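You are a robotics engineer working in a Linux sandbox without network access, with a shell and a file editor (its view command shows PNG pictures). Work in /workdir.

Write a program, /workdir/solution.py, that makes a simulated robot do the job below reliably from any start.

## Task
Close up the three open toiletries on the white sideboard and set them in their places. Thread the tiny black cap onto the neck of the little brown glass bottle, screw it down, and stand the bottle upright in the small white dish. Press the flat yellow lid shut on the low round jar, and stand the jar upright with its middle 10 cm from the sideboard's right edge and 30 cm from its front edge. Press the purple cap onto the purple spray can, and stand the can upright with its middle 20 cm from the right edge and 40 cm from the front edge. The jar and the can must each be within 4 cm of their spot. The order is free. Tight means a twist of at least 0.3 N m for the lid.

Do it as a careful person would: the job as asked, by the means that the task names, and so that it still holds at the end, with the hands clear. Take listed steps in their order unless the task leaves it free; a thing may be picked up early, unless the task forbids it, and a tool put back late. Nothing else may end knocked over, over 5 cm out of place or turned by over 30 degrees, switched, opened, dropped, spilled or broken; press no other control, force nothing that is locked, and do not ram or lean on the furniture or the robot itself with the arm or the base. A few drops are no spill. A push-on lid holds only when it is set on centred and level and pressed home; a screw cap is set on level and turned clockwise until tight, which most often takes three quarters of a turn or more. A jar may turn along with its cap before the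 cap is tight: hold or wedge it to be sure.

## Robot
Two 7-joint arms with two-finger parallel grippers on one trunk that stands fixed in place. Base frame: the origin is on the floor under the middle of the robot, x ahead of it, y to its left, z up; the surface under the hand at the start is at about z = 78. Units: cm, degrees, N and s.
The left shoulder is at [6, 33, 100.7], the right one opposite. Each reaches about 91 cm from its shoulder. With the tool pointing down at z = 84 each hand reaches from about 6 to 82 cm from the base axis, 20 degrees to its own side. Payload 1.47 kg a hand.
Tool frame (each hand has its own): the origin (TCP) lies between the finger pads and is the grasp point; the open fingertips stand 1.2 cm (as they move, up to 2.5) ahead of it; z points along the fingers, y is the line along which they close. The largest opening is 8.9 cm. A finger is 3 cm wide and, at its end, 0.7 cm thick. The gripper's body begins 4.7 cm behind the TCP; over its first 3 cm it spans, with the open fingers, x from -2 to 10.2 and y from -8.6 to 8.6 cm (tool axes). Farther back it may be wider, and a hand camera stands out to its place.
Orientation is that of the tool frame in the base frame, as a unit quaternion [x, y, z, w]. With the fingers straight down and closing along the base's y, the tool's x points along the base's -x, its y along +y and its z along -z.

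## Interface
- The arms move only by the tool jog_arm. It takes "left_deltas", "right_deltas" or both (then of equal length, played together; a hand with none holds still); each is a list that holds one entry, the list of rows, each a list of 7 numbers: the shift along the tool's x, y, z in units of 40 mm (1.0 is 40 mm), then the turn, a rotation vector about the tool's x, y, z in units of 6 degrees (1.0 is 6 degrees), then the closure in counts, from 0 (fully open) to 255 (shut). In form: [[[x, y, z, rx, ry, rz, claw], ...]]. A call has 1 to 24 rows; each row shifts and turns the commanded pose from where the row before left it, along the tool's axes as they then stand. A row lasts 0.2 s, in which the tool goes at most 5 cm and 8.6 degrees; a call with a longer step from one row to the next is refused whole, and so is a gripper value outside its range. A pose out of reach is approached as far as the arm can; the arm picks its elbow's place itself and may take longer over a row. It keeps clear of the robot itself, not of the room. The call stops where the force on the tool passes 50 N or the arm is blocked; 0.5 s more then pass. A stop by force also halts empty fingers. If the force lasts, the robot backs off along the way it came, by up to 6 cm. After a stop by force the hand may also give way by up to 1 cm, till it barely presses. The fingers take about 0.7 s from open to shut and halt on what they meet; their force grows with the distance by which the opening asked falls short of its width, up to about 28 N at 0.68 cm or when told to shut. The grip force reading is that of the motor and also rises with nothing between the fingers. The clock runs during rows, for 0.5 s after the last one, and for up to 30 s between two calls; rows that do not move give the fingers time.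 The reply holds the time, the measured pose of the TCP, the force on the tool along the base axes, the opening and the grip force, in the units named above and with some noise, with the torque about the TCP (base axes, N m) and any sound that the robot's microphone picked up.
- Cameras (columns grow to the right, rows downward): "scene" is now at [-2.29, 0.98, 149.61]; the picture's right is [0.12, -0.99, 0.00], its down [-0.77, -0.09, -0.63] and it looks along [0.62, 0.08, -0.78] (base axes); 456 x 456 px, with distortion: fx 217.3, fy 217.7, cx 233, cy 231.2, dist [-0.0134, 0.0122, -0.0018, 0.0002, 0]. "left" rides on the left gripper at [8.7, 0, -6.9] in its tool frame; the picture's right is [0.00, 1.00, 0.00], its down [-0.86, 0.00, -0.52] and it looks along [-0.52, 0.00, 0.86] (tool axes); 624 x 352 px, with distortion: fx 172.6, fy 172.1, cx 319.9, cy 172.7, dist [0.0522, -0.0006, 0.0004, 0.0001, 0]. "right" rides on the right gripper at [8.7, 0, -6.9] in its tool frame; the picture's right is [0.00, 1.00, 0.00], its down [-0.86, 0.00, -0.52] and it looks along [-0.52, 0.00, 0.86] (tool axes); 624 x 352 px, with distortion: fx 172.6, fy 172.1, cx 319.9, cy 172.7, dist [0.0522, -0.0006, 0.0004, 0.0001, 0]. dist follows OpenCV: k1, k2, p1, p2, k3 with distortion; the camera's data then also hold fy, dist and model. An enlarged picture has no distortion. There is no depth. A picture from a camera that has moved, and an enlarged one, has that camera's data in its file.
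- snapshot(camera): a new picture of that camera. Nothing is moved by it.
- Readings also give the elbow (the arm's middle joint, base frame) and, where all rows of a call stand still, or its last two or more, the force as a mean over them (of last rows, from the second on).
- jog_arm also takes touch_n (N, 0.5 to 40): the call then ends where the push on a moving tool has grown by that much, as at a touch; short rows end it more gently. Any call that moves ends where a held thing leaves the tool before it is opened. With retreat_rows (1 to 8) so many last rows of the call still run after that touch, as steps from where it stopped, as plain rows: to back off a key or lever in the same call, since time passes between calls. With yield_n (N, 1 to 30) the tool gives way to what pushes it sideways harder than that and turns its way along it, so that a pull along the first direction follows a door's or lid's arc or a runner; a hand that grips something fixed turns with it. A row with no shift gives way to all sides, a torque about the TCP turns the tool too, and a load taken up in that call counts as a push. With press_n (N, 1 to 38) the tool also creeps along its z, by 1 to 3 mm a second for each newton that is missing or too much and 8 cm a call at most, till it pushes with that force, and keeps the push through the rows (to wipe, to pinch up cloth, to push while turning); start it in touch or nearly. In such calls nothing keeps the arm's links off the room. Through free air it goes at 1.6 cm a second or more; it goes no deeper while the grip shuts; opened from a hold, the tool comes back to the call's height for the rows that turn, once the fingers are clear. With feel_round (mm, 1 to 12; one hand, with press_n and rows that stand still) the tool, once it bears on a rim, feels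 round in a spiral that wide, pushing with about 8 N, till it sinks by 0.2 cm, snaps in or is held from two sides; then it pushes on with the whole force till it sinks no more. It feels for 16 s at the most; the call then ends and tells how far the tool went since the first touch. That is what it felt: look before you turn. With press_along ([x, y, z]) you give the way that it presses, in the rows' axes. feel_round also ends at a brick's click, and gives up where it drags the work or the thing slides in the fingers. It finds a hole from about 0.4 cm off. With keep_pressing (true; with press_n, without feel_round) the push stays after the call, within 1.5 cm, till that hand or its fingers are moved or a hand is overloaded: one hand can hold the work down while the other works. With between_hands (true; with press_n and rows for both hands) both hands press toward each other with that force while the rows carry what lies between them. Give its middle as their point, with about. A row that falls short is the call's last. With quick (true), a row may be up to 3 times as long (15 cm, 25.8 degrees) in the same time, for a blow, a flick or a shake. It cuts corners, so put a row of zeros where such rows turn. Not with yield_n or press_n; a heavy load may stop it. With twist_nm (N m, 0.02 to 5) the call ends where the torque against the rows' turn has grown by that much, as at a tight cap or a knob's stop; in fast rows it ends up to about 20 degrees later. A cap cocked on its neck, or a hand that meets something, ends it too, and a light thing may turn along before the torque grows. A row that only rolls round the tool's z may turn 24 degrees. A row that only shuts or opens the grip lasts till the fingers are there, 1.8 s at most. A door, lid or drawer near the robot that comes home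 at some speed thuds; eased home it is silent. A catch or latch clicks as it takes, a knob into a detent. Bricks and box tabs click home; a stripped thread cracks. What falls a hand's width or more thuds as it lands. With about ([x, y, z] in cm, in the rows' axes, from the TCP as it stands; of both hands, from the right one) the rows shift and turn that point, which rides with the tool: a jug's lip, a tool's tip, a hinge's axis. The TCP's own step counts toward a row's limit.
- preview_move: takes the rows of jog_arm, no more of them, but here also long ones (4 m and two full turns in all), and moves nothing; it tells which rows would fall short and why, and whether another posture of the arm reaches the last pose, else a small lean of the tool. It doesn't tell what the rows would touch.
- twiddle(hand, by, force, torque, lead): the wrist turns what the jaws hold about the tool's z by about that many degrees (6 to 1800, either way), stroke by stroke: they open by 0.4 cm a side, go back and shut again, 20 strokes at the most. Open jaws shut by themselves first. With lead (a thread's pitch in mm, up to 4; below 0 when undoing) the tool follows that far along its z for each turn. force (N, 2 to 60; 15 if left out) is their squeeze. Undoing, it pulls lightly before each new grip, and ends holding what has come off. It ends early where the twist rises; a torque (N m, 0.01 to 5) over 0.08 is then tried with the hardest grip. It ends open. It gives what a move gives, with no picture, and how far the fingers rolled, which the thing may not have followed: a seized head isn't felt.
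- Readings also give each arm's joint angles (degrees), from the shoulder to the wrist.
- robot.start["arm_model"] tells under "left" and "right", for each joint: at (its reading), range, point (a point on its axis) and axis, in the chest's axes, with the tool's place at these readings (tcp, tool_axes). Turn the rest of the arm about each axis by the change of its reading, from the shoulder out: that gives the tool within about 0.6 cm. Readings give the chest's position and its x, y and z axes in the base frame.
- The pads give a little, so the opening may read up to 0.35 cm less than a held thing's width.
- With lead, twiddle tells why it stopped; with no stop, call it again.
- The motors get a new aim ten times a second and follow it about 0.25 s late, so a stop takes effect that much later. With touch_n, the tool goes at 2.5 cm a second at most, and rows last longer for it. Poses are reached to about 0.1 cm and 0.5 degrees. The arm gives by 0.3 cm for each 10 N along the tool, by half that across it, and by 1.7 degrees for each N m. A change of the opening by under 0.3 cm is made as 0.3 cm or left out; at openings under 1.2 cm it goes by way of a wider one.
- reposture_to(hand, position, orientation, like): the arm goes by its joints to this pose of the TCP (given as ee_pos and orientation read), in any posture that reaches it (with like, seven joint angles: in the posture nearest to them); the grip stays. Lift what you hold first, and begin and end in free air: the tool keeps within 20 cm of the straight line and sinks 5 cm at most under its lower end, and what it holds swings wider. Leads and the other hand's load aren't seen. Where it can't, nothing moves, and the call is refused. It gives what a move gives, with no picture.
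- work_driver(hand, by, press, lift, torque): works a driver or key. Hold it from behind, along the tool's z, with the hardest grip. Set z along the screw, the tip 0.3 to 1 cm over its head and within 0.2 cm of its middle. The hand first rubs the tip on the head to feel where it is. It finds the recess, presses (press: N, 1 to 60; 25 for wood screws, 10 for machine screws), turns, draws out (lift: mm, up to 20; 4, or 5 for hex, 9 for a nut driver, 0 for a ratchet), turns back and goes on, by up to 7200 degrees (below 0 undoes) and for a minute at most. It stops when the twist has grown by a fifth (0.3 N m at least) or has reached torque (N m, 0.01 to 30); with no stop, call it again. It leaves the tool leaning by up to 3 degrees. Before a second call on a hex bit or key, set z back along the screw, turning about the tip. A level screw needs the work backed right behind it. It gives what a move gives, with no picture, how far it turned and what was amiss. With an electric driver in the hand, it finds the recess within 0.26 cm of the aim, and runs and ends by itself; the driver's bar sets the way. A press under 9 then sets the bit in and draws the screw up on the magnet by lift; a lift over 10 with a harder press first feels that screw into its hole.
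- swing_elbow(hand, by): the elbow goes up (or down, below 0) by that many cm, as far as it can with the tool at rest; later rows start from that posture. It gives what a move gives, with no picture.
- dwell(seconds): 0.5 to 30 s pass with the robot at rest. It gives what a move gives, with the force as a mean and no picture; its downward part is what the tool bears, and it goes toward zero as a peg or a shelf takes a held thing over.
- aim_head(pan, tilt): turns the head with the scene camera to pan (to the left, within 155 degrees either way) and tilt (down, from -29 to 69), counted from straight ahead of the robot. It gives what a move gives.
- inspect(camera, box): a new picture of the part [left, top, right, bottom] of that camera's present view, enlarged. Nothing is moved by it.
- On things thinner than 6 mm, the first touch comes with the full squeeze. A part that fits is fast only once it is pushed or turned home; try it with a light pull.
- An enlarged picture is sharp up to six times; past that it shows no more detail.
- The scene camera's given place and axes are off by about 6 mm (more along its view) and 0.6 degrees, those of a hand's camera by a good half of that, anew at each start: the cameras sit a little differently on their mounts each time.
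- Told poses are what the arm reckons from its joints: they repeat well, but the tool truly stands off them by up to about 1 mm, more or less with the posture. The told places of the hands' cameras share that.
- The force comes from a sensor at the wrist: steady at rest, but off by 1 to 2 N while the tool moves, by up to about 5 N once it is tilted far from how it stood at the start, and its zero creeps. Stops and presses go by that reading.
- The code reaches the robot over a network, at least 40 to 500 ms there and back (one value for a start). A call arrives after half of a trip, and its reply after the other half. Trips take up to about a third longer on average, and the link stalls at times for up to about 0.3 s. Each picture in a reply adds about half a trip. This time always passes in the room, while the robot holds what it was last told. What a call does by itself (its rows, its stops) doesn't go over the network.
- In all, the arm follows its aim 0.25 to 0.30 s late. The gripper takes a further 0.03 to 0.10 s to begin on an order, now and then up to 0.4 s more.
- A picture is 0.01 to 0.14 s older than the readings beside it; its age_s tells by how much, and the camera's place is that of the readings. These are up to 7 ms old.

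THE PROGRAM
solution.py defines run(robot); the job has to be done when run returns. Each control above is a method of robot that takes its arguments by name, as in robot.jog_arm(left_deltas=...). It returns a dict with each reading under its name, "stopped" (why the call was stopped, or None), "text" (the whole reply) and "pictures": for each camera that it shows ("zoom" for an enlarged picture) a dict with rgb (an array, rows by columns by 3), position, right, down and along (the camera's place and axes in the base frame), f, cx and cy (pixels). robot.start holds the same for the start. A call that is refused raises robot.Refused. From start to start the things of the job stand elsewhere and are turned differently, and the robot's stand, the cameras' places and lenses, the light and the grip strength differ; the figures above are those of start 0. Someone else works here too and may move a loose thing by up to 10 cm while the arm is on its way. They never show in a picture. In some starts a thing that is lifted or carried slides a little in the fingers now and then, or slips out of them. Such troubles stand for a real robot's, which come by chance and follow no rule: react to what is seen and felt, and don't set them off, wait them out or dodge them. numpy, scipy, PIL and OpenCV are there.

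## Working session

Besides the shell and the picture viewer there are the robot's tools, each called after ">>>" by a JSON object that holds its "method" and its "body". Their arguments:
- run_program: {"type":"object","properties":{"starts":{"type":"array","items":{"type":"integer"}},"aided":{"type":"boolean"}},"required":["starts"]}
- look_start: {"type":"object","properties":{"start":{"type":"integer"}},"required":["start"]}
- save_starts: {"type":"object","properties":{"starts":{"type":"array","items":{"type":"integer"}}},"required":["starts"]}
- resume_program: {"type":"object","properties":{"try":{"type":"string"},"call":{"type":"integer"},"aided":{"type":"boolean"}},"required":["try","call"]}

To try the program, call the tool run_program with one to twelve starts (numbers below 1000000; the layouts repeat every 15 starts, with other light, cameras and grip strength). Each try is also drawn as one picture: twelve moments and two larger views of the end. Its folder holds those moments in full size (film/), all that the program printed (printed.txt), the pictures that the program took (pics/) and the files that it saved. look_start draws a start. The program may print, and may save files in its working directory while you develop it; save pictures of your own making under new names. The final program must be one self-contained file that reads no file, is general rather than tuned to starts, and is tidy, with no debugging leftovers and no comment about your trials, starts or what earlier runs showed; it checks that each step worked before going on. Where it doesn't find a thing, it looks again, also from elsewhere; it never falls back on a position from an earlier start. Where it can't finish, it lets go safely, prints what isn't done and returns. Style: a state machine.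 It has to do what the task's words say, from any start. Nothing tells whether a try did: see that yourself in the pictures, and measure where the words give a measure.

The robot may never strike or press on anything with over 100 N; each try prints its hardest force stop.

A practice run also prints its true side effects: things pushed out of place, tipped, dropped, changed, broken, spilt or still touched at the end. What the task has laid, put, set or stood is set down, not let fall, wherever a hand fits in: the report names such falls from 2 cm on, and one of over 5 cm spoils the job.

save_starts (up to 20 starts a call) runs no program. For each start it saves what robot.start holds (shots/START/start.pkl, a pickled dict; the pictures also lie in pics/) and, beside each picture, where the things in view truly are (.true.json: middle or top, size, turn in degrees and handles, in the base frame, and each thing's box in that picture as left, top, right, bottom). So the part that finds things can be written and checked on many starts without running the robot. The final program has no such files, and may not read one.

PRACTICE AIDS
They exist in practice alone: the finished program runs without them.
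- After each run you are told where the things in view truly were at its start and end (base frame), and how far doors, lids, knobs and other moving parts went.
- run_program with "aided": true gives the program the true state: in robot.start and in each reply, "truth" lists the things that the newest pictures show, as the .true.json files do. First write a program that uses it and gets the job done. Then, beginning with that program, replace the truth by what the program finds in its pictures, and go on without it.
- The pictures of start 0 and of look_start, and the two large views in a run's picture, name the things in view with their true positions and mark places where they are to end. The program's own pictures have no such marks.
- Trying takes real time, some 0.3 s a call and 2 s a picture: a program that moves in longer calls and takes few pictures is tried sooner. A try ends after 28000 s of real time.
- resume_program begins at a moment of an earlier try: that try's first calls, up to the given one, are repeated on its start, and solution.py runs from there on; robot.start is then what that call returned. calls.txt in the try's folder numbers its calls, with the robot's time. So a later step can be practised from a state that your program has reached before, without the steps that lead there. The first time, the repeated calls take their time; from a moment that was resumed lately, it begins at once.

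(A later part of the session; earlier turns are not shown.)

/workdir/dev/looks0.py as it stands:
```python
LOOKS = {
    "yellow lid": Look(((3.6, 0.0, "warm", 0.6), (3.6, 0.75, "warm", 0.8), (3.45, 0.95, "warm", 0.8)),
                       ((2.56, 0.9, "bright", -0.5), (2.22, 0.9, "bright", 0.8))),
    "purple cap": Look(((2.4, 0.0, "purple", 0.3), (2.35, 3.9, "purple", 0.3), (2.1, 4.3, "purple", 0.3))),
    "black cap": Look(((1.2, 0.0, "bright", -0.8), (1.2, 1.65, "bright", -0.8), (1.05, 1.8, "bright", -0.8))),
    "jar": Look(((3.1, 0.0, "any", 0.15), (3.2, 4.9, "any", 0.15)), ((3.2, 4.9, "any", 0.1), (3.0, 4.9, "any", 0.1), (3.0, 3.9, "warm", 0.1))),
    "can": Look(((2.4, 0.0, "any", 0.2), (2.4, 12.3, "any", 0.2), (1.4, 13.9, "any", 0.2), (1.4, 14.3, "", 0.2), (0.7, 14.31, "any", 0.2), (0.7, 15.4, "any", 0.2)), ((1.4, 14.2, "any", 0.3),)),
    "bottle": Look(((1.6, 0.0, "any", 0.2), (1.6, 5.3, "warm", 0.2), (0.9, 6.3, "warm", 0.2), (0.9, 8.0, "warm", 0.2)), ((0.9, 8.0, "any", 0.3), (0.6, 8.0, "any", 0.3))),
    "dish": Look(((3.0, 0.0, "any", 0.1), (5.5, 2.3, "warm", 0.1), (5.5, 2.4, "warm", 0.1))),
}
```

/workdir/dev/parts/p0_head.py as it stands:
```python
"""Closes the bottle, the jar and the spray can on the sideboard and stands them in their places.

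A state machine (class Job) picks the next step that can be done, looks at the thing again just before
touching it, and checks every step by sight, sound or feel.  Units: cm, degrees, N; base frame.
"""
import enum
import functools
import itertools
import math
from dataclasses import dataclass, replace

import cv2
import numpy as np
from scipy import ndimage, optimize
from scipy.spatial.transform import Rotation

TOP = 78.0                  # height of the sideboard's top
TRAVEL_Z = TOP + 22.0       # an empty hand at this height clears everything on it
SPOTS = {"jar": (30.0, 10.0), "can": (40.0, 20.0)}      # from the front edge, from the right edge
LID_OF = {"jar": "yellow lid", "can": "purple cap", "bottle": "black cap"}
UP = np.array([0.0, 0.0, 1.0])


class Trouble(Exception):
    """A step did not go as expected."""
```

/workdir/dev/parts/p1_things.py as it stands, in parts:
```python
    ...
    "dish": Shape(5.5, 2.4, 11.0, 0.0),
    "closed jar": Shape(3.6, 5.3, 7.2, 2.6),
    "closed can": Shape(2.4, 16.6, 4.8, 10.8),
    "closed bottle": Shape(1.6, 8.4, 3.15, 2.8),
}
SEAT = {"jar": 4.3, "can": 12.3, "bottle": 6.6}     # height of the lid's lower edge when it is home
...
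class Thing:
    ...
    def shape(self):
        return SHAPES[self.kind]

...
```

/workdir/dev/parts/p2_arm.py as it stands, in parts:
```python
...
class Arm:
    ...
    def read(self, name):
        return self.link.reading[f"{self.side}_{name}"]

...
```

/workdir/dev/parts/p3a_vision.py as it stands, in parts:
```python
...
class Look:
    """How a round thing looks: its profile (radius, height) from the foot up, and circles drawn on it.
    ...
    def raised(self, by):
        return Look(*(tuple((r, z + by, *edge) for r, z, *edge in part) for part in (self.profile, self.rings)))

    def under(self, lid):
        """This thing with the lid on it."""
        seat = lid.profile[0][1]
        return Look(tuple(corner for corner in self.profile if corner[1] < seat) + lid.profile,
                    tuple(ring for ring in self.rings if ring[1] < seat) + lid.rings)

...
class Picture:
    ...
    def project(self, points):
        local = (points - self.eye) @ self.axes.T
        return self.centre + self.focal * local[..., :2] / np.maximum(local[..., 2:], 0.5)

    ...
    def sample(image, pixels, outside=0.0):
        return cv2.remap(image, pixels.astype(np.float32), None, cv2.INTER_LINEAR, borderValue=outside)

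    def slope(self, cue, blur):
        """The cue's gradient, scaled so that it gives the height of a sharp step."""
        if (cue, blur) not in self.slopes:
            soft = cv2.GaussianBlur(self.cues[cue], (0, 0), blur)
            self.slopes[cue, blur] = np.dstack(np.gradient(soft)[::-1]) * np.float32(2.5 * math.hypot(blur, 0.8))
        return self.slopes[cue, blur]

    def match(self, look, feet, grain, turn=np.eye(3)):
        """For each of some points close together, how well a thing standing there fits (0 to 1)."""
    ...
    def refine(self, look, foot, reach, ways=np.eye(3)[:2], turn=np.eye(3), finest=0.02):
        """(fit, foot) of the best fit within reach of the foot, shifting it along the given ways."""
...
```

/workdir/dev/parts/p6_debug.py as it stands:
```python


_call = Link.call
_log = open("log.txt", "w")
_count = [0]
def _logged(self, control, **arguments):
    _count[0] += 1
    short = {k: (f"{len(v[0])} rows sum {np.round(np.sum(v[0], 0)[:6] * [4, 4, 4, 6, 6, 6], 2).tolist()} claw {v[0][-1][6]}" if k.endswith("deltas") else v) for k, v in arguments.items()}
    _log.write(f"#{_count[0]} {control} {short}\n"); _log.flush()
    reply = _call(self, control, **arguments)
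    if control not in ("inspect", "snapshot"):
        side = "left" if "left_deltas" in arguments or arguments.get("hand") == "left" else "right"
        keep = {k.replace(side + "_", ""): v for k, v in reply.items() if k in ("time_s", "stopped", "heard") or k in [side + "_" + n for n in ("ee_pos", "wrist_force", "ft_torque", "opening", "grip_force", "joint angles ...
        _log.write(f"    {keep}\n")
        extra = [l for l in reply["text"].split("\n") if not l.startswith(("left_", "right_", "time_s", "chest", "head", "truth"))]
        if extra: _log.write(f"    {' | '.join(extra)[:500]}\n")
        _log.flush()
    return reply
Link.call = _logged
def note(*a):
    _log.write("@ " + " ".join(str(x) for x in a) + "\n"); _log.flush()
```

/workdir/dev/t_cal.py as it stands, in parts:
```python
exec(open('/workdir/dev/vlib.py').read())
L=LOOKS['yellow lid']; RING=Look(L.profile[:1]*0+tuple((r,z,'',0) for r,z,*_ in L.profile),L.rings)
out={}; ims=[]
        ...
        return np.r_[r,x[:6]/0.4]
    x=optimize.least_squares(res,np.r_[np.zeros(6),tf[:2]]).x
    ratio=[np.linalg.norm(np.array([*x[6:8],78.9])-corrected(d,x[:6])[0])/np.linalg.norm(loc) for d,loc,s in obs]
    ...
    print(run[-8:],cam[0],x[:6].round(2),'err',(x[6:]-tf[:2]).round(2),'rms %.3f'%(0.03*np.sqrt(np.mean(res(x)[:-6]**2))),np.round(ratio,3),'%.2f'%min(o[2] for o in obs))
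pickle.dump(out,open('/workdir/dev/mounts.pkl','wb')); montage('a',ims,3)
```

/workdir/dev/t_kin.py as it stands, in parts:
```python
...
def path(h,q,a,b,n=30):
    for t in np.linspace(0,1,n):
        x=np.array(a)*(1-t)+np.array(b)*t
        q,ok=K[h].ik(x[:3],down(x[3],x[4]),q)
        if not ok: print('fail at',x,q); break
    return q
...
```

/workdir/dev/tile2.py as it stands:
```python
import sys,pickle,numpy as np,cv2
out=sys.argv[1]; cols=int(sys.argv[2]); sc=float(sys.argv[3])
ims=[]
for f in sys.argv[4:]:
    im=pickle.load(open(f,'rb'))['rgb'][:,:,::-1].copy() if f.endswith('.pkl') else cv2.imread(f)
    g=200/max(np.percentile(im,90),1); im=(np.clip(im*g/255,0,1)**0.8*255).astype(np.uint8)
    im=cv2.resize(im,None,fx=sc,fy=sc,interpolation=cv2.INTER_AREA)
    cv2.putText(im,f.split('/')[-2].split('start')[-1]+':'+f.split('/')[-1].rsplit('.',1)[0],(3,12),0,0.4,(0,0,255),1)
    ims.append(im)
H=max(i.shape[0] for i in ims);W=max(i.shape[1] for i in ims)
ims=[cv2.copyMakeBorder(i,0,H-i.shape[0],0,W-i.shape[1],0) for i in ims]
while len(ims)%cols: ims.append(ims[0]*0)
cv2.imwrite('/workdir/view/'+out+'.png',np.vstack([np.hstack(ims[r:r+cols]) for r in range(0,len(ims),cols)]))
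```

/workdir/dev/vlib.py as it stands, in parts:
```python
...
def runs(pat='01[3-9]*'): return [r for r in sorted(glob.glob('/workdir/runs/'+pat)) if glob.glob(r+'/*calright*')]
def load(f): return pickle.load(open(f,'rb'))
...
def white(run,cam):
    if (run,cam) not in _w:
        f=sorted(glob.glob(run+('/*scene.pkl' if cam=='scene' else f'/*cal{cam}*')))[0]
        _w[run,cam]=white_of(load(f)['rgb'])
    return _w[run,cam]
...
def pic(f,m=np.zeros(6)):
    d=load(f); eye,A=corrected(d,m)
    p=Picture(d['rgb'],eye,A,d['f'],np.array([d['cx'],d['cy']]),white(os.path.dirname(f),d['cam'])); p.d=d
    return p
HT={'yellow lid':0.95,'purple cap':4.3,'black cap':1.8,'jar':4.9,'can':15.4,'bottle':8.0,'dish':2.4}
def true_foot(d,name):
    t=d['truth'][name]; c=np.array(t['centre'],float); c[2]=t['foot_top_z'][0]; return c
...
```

View /workdir/view/a.png

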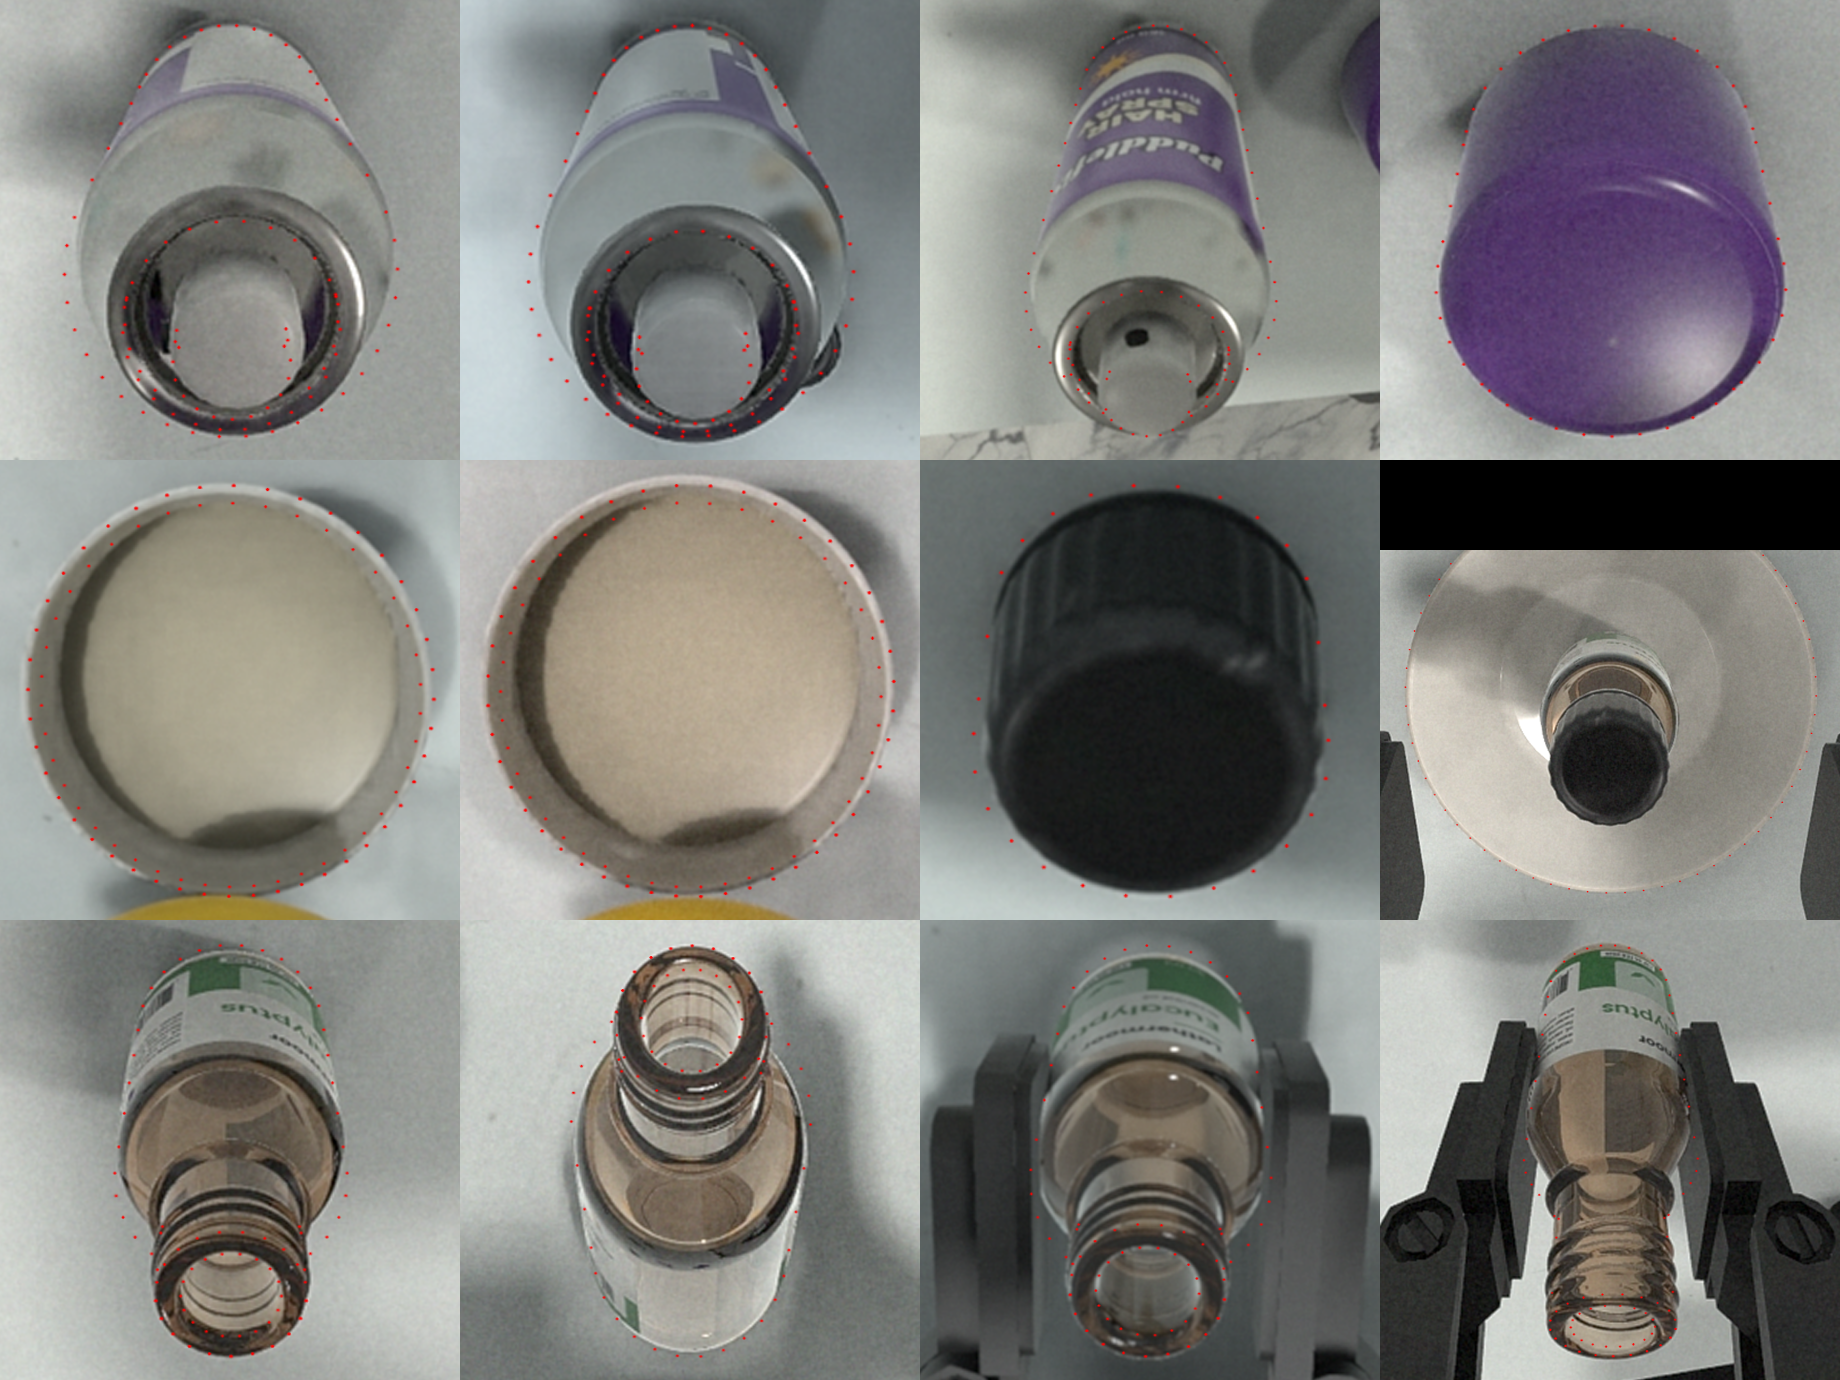

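```bash
cd /workdir && cat > dev/t_heat.py <<'EOF'
exec(open('/workdir/dev/vlib.py').read())
import matplotlib
EOF
python -c "import matplotlib; print(matplotlib.__version__)"; cat > dev/t_heat.py <<'EOF'
exec(open('/workdir/dev/vlib.py').read())
M=pickle.load(open('/workdir/dev/mounts.pkl','rb'))
specs={'can':(['under_can','low_can'],(0.3,2.7),(10.5,15.8)),'bottle':(['low_bottle','hold_bottle','under_bottle','set_bottle'],(0.3,1.9),(3.2,8.5)),'jar':(['under_jar'],(2.2,3.6),(2.2,5.5))}
ims=[]
for name,(tags,rr,zz) in specs.items():
    R=np.arange(*rr,0.025); Z=np.arange(*zz,0.025); acc={}; n=0
    for run in runs('01[456]*'):
        for tag in tags:
            for f in glob.glob(run+'/*_'+tag+'.pkl'):
                p=pic(f,M[run,load(f)['cam']]); tf=true_foot(p.d,name); n+=1
                b=math.atan2(*(p.eye-tf)[1::-1])
                for part,angs in (('near',np.radians(np.arange(-75,76,10))),('far',np.radians(np.arange(105,256,10)))):
                  for a in angs+b:
                    rad=np.array([np.cos(a),np.sin(a),0]); Pn=tf+R[None,:,None]*rad+Z[:,None,None]*UP
                    uv=p.project(Pn); t=p.project(Pn+0.01*np.cross(UP,rad))-uv; o=p.project(Pn+0.01*rad)-uv
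                    t/=np.linalg.norm(t,axis=2,keepdims=True); inw=t[...,::-1]*[1,-1]; inw*=-np.sign((inw*o).sum(2,keepdims=True))
                    for cue in ('bright','warm','purple'):
                        s=p.sample(p.slope(cue,1.41),uv); r=(s*inw).sum(2); k=np.abs((s*t).sum(2))
                        r=np.sign(r)*np.maximum(np.abs(r)-k,0); c={'bright':0.15,'warm':0.08,'purple':0.08}[cue]
                        acc[cue]=acc.get(cue,0)+r/(np.abs(r)+c)/32
    row=[]
    for cue in ('bright','warm','purple'):
        a=acc[cue]/n; im=np.dstack([np.clip(-a*600,0,255),np.clip(np.abs(a)*600-150,0,255),np.clip(a*600,0,255)])[::-1].astype(np.uint8)
        im=cv2.resize(im,None,fx=3,fy=3,interpolation=cv2.INTER_NEAREST)
        for r in np.arange(0.5,4,0.5):
            x=int((r-rr[0])/0.025*3); cv2.line(im,(x,0),(x,999),(70,70,70)); cv2.putText(im,str(r),(x,12),0,0.4,(255,255,255))
        for z in np.arange(0,16,0.5):
            y=int(im.shape[0]-(z-zz[0])/0.025*3); cv2.line(im,(0,y),(999,y),(70,70,70)); cv2.putText(im,str(z),(0,y),0,0.4,(255,255,255))
        row.append(cv2.copyMakeBorder(im,0,640-im.shape[0],0,4,0,value=(255,255,255)))
    ims+=row if name=='can' else row[:2]
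cv2.imwrite('/workdir/view/a.png',np.hstack(ims))
EOF
python dev/t_heat.py; python dev/tile2.py b 3 0.7 runs/016_start215/00[89]*.pkl runs/016_start215/010*.pkl; grep -A8 "^#28 " runs/016_start215/log.txt | cut -c1-330
```

```text
#28 jog_arm {'right_deltas': '15 rows sum [0.0, 0.0, 0.0, 0.0, 0.0, 120.0] claw 0'}
    {'stopped': None, 'time_s': 69.5, 'ee_pos': [35.97, -9.94, 99.87], 'wrist_force': [-0.2, -0.2, 0.0], 'ft_torque': [0.03, -0.03, 0.0], 'opening': 8.89, 'grip_force': 0.1, 'joint angles': [14.8, -20.3, 20.1, 130.7, 7.4, 68.4, 113.5]}
    right joints allow a turn about the tool's z of: [110.0, -300.0]
#29 inspect {'camera': 'right', 'box': [286, 88, 358, 160]}
#30 jog_arm {'right_deltas': '4 rows sum [0.0, 0.0, 15.0, 0.0, 0.0, 0.0] claw 0'}
    {'stopped': None, 'time_s': 71.6, 'ee_pos': [35.85, -9.9, 84.85], 'wrist_force': [-0.1, -0.1, 0.4], 'ft_torque': [0.02, -0.01, 0.0], 'opening': 8.89, 'grip_force': 0.2, 'joint angles': [13.7, -7.2, 24.2, 145.8, 4.5, 40.8, 116.7]}
    right joints allow a turn about the tool's z of: [60.0, -290.0]
#31 inspect {'camera': 'right', 'box': [253, 109, 395, 226]}
#32 jog_arm {'right_deltas': '15 rows sum [0.0, 0.0, 0.0, 0.0, 0.0, -120.0] claw 0'}Traceback (most recent call last):
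  File "<string>", line 1, in <module>
    import matplotlib; print(matplotlib.__version__)
    ^^^^^^^^^^^^^^^^^
ModuleNotFoundError: No module named 'matplotlib'
```

View /workdir/view/a.png

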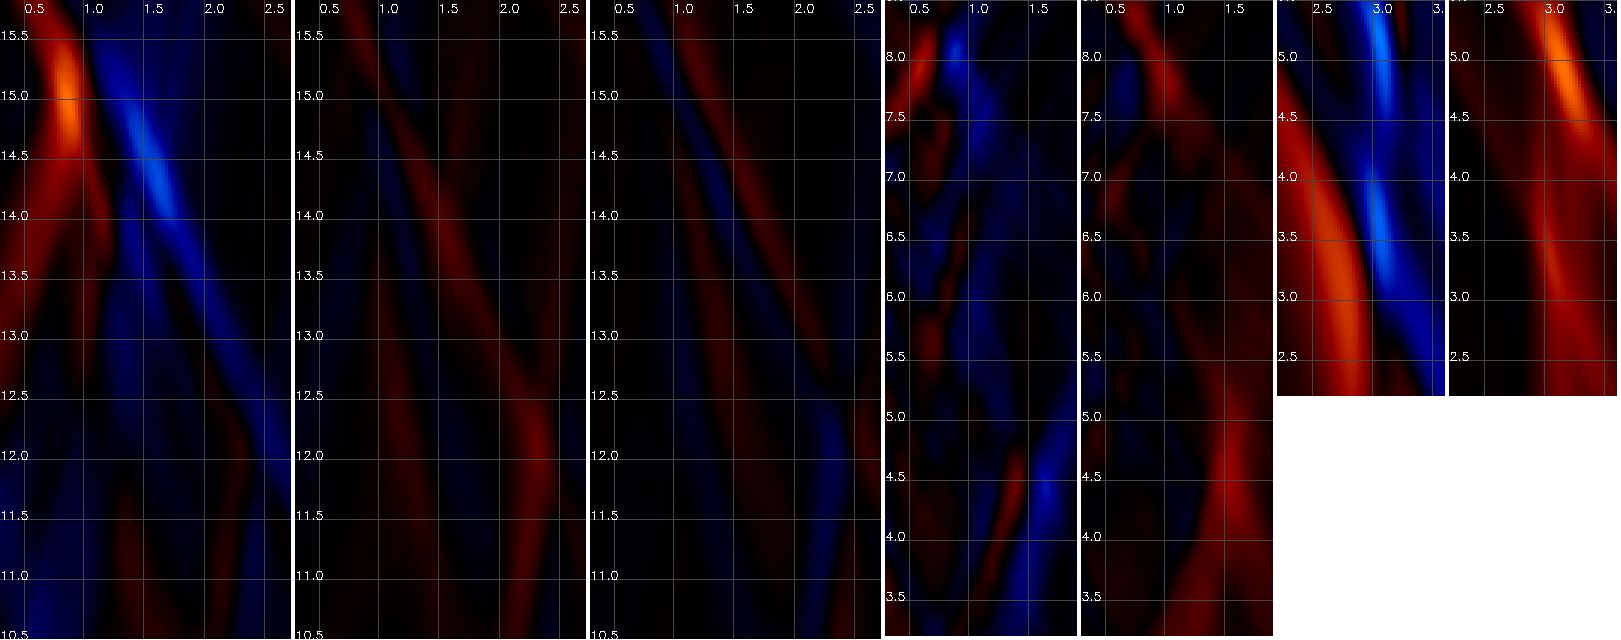

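View /workdir/view/b.png

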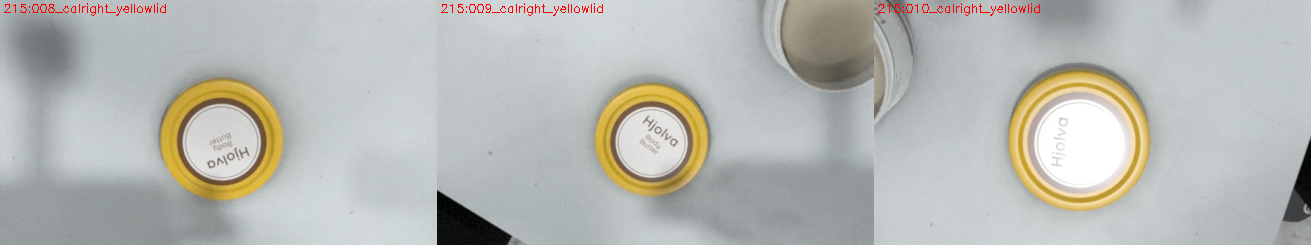

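```bash
cd /workdir && cat > dev/looks0.py <<'EOF'
LOOKS = {
    "yellow lid": Look(((3.6, 0.0, "warm", 0.6), (3.6, 0.75, "warm", 0.8), (3.45, 0.95, "warm", 0.8)),
                       ((2.56, 0.9, "bright", -0.5), (2.22, 0.9, "bright", 0.8))),
    "purple cap": Look(((2.38, 0.0, "purple", 0.3), (2.32, 3.9, "purple", 0.3), (2.1, 4.3, "purple", 0.3))),
    "black cap": Look(((1.15, 0.0, "bright", -0.8), (1.17, 1.6, "bright", -0.8), (1.02, 1.8, "bright", -0.8))),
    "jar": Look(((3.1, 0.0, "any", 0.15), (3.2, 4.9, "any", 0.1)), ((3.07, 4.95, "bright", -0.15), (3.13, 4.9, "warm", 0.1), (3.0, 3.5, "warm", 0.1))),
    "can": Look(((2.4, 0.0, "any", 0.2), (2.38, 12.1, "any", 0.2), (1.45, 13.9, "", 0.2), (1.45, 14.4, "", 0.2), (0.75, 14.41, "", 0.2), (0.75, 15.3, "", 0.2)), ((1.58, 14.3, "bright", -0.4), (0.85, 15.0, "bright", 0.4), (2.35, 12.0, "purple", -0.15))),
    "bottle": Look(((1.6, 0.0, "any", 0.2), (1.6, 4.5, "bright", -0.3), (0.9, 5.7, "warm", 0.2), (0.95, 7.7, "", 0.2), (0.85, 8.0, "", 0.2)), ((0.88, 8.05, "bright", -0.4), (0.6, 8.0, "bright", 0.4), (1.58, 4.5, "warm", 0.2))),
    "dish": Look(((3.0, 0.0, "any", 0.1), (5.45, 2.3, "warm", 0.1), (5.45, 2.4, "warm", 0.1))),
}
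EOF
sed -i 's/RING=Look(.*/RING=L/' dev/t_cal.py; sed -i 's/x=optimize.least_squares(res,np.r_\[np.zeros(6),tf\[:2\]\]).x/x=optimize.least_squares(res,np.r_[np.zeros(6),tf[:2]],loss="soft_l1",f_scale=2).x/' dev/t_cal.py
cat > dev/t_tune.py <<'EOF'
exec(open('/workdir/dev/vlib.py').read())
M=pickle.load(open('/workdir/dev/mounts.pkl','rb'))
TAGS={'yellow lid':['low_yellowlid','heldview_yellowlid','high_yellowlid'],'purple cap':['low_purplecap','heldview_purplecap','high_purplecap'],'black cap':['low_blackcap','heldlifted_blackcap'],
'jar':['under_jar'],'can':['under_can','low_can'],'bottle':['low_bottle','hold_bottle','under_bottle','set_bottle'],'dish':['set_closedbottle']}
for name in sys.argv[1:]:
    fs=[f for r in runs('01[456]*') for t in TAGS[name] for f in glob.glob(r+'/*_'+t+'.pkl')]
    fs=fs[::max(1,len(fs)//24)]
    ps=[pic(f,M[os.path.dirname(f),load(f)['cam']]) for f in fs]; tf=[true_foot(p.d,name) for p in ps]
    L=LOOKS[name]
    for rnd,d in enumerate((0.08,0.04,0.02)):
        feet=[p.refine(L,t,0.15,np.eye(3) if 'held' in f else np.eye(3)[:2])[1] for p,t,f in zip(ps,tf,fs)]
        S=lambda L: np.mean([p.match(L,f[None],0.05)[0] for p,f in zip(ps,feet)])
        best=S(L)
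        for part in ('profile','rings'):
            for i in range(len(getattr(L,part))):
                if not getattr(L,part)[i][2]: continue
                for dv in ((1,0),(-1,0),(0,1),(0,-1),(0.3,-1),(-0.3,1)):
                    for k in range(3):
                        rows=list(getattr(L,part)); r,z,*e=rows[i]; rows[i]=(round(r+d*dv[0],2),round(z+d*dv[1],2),*e)
                        if part=='profile' and (np.diff([x[1] for x in rows]).min()<0.03 or (i==0 and dv[1])): break
                        L2=replace(L,**{part:tuple(rows)}); s=S(L2)
                        if s>best+0.0007: best,L=s,L2
                        else: break
    e=np.array(feet)-tf
    print(f'    "{name}": Look({L.profile}, {L.rings}),  # {best:.2f} rms {np.sqrt((e**2).mean(0)).round(2)}')
EOF
python dev/t_cal.py > /tmp/cal.txt; awk '{print}' /tmp/cal.txt | grep -o "rms [0-9.]*" | sort | tail -3; (python dev/t_tune.py "yellow lid" "purple cap" "black cap" dish & python dev/t_tune.py jar can bottle; wait)
```

```text
rms 0.037
rms 0.037
rms 0.038
    "yellow lid": Look(((3.48, 0.0, 'warm', 0.6), (3.55, 0.91, 'warm', 0.8), (3.45, 0.95, 'warm', 0.8)), ((2.58, 0.9, 'bright', -0.5), (2.26, 0.9, 'bright', 0.8))),  # 0.61 rms [0.06 0.05 0.  ]
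    "purple cap": Look(((2.38, 0.0, 'purple', 0.3), (2.31, 3.92, 'purple', 0.3), (2.1, 4.3, 'purple', 0.3)), ()),  # 0.51 rms [0.09 0.09 0.  ]
    "black cap": Look(((1.15, 0.0, 'bright', -0.8), (1.14, 1.7, 'bright', -0.8), (1.01, 1.82, 'bright', -0.8)), ()),  # 0.61 rms [0.06 0.07 0.1 ]
    "dish": Look(((3.0, 0.0, 'any', 0.1), (5.58, 2.2, 'warm', 0.1), (5.45, 2.4, 'warm', 0.1)), ()),  # 0.51 rms [0.15 0.1  0.  ]
    "jar": Look(((3.1, 0.0, 'any', 0.15), (3.2, 4.9, 'any', 0.1)), ((3.1, 5.09, 'bright', -0.15), (3.16, 4.94, 'warm', 0.1), (3.0, 3.5, 'warm', 0.1))),  # 0.64 rms [0.08 0.06 0.  ]
    "can": Look(((2.4, 0.0, 'any', 0.2), (2.38, 12.1, 'any', 0.2), (1.45, 13.9, '', 0.2), (1.45, 14.4, '', 0.2), (0.75, 14.41, '', 0.2), (0.75, 15.3, '', 0.2)), ((1.61, 14.26, 'bright', -0.4), (0.85, 15.0, 'bright', 0.4), (2.11, 12.0, 'purple', -0.15))),  # 0.47 rms [0.09 0.08 0.  ]
    "bottle": Look(((1.6, 0.0, 'any', 0.2), (1.6, 4.66, 'bright', -0.3), (0.9, 5.7, 'warm', 0.2), (0.95, 7.7, '', 0.2), (0.85, 8.0, '', 0.2)), ((0.88, 8.01, 'bright', -0.4), (0.67, 8.02, 'bright', 0.4), (1.5, 4.42, 'warm', 0.2))),  # 0.56 rms [0.1  0.08 0.  ]
```

```bash
cd /workdir && cat > dev/parts/p3b_looks.py <<'EOF'
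LOOKS = {
    "yellow lid": Look(((3.5, 0.0, "warm", 0.6), (3.57, 0.85, "warm", 0.8), (3.45, 0.95, "warm", 0.8)),
                       ((2.58, 0.9, "bright", -0.5), (2.25, 0.9, "bright", 0.8))),
    "purple cap": Look(((2.38, 0.0, "purple", 0.3), (2.31, 3.92, "purple", 0.3), (2.1, 4.3, "purple", 0.3))),
    "black cap": Look(((1.15, 0.0, "bright", -0.8), (1.14, 1.68, "bright", -0.8), (1.01, 1.8, "bright", -0.8))),
    "jar": Look(((3.1, 0.0, "any", 0.15), (3.2, 4.9, "any", 0.1)),
                ((3.08, 4.95, "bright", -0.15), (3.15, 4.9, "warm", 0.1), (3.0, 3.5, "warm", 0.1))),
    "can": Look(((2.4, 0.0, "any", 0.3), (2.38, 12.1, "any", 0.2), (1.45, 13.9, "", 0), (1.45, 14.4, "", 0),
                 (0.75, 14.41, "", 0), (0.75, 15.3, "", 0)),
                ((1.6, 14.28, "bright", -0.4), (0.85, 15.0, "bright", 0.4), (2.35, 12.0, "purple", -0.15))),
    "bottle": Look(((1.6, 0.0, "any", 0.2), (1.6, 4.6, "bright", -0.3), (0.9, 5.7, "warm", 0.2),
                    (0.95, 7.7, "", 0), (0.85, 8.0, "", 0)),
                   ((0.88, 8.0, "bright", -0.4), (0.65, 8.0, "bright", 0.4), (1.55, 4.45, "warm", 0.2))),
    "dish": Look(((3.0, 0.0, "any", 0.1), (5.52, 2.25, "warm", 0.1), (5.45, 2.4, "warm", 0.1))),
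}
LOOKS.update({"closed " + name: LOOKS[name].under(LOOKS[lid].raised(SEAT[name])) for name, lid in LID_OF.items()})


EOF
cat > dev/t_glob.py <<'EOF'
exec(open('/workdir/dev/vlib.py').read())
def peaks(p,look,z,area,n=4):
    found=[]
    off=np.array(list(itertools.product(np.arange(0,12,0.4),repeat=2)))
    for x in np.arange(area[0],area[1],12):
        for y in np.arange(area[2],area[3],12):
            feet=np.c_[off+[x,y],np.full(len(off),z)]; feet=feet[(feet[:,0]<area[1])&(feet[:,1]<area[3])]
            f=p.match(look,feet,0.4); found.append(np.c_[f,feet])
    F=np.vstack(found); out=[]
    for k in range(n):
        b=F[np.argmax(F[:,0])]; out.append(p.refine(look,b[1:],0.45,finest=0.08)); F=F[np.linalg.norm(F[:,1:3]-b[1:3],axis=1)>3]
    return out
res={}; t0=time.time()
for run in runs('01[456]*'):
    fs=sorted(glob.glob(run+'/*scene.pkl'))
    for f in fs[:1]+fs[1:][-1:]:
        p=pic(f); T=p.d['truth']; y=true_foot(load(fs[0]),'yellow lid'); area=(y[0]-9.5,y[0]+53,y[1]-18,y[1]+65)
        for name in (['yellow lid','purple cap','black cap','jar','can','bottle','dish'] if f==fs[0] else ['closed jar','closed can','closed bottle','dish']):
            tf=true_foot(p.d,name.replace('closed ',''))
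            pk=peaks(p,LOOKS[name],78.8 if name=='closed bottle' else 78,area)
            good=[q for q in pk if np.linalg.norm(q[1][:2]-tf[:2])<2.8]; bad=[q for q in pk if np.linalg.norm(q[1][:2]-tf[:2])>=2.8]
            b=max(bad,key=lambda q:q[0]); near=min(T,key=lambda n:np.linalg.norm(np.array(T[n].get('centre',[0,0,0])[:2])-b[1][:2]))
            res.setdefault(name,[]).append((max([q[0] for q in good]+[0]),b[0],near,run[-6:]))
for n,r in res.items():
    g=np.array([x[0] for x in r]); b=np.array([x[1] for x in r]); w=np.argsort(g-b)[:3]
    print(f'{n:14s} true min {g.min():.2f} med {np.median(g):.2f} | false max {b.max():.2f} med {np.median(b):.2f} |',[(round(g[i],2).item(),round(b[i],2).item(),r[i][2],r[i][3]) for i in w])
print(time.time()-t0)
EOF
python dev/t_glob.py
```

```text
yellow lid     true min 0.53 med 0.63 | false max 0.19 med 0.17 | [(0.53, 0.17, 'purple cap', 'tart18'), (0.54, 0.16, 'purple cap', 'tart16'), (0.57, 0.16, 'purple cap', 'tart30')]
purple cap     true min 0.52 med 0.57 | false max 0.29 med 0.24 | [(0.52, 0.24, 'yellow lid', 'tart11'), (0.53, 0.25, 'yellow lid', 'start4'), (0.55, 0.25, 'yellow lid', 'tart10')]
black cap      true min 0.70 med 0.75 | false max 0.49 med 0.43 | [(0.72, 0.43, 'bottle', 'tart11'), (0.79, 0.49, 'bottle', 'tart13'), (0.76, 0.46, 'bottle', 'art326')]
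jar            true min 0.53 med 0.62 | false max 0.62 med 0.58 | [(0.53, 0.57, 'can', 'tart16'), (0.6, 0.6, 'yellow lid', 'tart14'), (0.6, 0.6, 'yellow lid', 'art760')]
can            true min 0.47 med 0.52 | false max 0.30 med 0.24 | [(0.47, 0.26, 'yellow lid', 'art326'), (0.5, 0.28, 'purple cap', 'start6'), (0.47, 0.24, 'yellow lid', 'start4')]
bottle         true min 0.44 med 0.53 | false max 0.31 med 0.28 | [(0.44, 0.29, 'can', 'tart16'), (0.5, 0.28, 'dish', 'start9'), (0.49, 0.28, 'can', 'start4')]
dish           true min 0.00 med 0.58 | false max 0.56 med 0.37 | [(0.0, 0.56, 'bottle', 'tart18'), (0.0, 0.55, 'dish', 'art659'), (0.0, 0.55, 'dish', 'art659')]
closed jar     true min 0.00 med 0.57 | false max 0.47 med 0.27 | [(0.0, 0.47, 'jar', 'tart18'), (0.48, 0.26, 'can', 'tart16'), (0.53, 0.3, 'can', 'start8')]
closed can     true min 0.00 med 0.53 | false max 0.56 med 0.36 | [(0.0, 0.56, 'can', 'tart18'), (0.0, 0.49, 'can', 'art659'), (0.51, 0.39, 'can', 'start4')]
closed bottle  true min 0.00 med 0.60 | false max 0.62 med 0.34 | [(0.0, 0.58, 'bottle', 'tart18'), (0.3, 0.62, 'dish', 'art659'), (0.56, 0.36, 'bottle', 'tart11')]
180.12119603157043
```

```bash
cd /workdir; ls; ls dev dev/parts; cat dev/build.sh; wc -l dev/parts/*
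```

```text
__pycache__
dev
mont.py
pics
runs
shots
solution.py
start0
summ.py
view
dev:
build.sh
e1.py
e2.py
e3.py
e4.py
e5.py
e6.py
e7.py
e8.py
e9.py
grid.py
jt.py
kin.py
lib0.py
looks0.py
mounts.pkl
parts
t_cal.py
t_glob.py
t_heat.py
t_hold.py
t_hold2.py
t_kin.py
t_kin2.py
t_moved.py
t_over.py
t_plan.py
t_tune.py
tile.py
tile2.py
vlib.py

dev/parts:
p0_head.py
p1_things.py
p2_arm.py
p3_truth.py
p3a_vision.py
p3b_looks.py
p4_plan.py
p5_job.py
p6_debug.py
#!/bin/bash
cd /workdir/dev/parts
case $1 in
 truth) cat p0_head.py p1_things.py p2_arm.py p3_truth.py p4_plan.py p5_job.py p6_debug.py > /workdir/solution.py;;
 debug) cat p0_head.py p1_things.py p2_arm.py p3_eyes.py p4_plan.py p5_job.py p6_debug.py p7_debug_eyes.py > /workdir/solution.py;;
 final) cat p0_head.py p1_things.py p2_arm.py p3_eyes.py p4_plan.py p5_job.py > /workdir/solution.py;;
esac
python -m py_compile /workdir/solution.py && wc -l /workdir/solution.py
   27 dev/parts/p0_head.py
   67 dev/parts/p1_things.py
  195 dev/parts/p2_arm.py
   62 dev/parts/p3_truth.py
  125 dev/parts/p3a_vision.py
   18 dev/parts/p3b_looks.py
  254 dev/parts/p4_plan.py
  236 dev/parts/p5_job.py
   21 dev/parts/p6_debug.py
 1005 total
```

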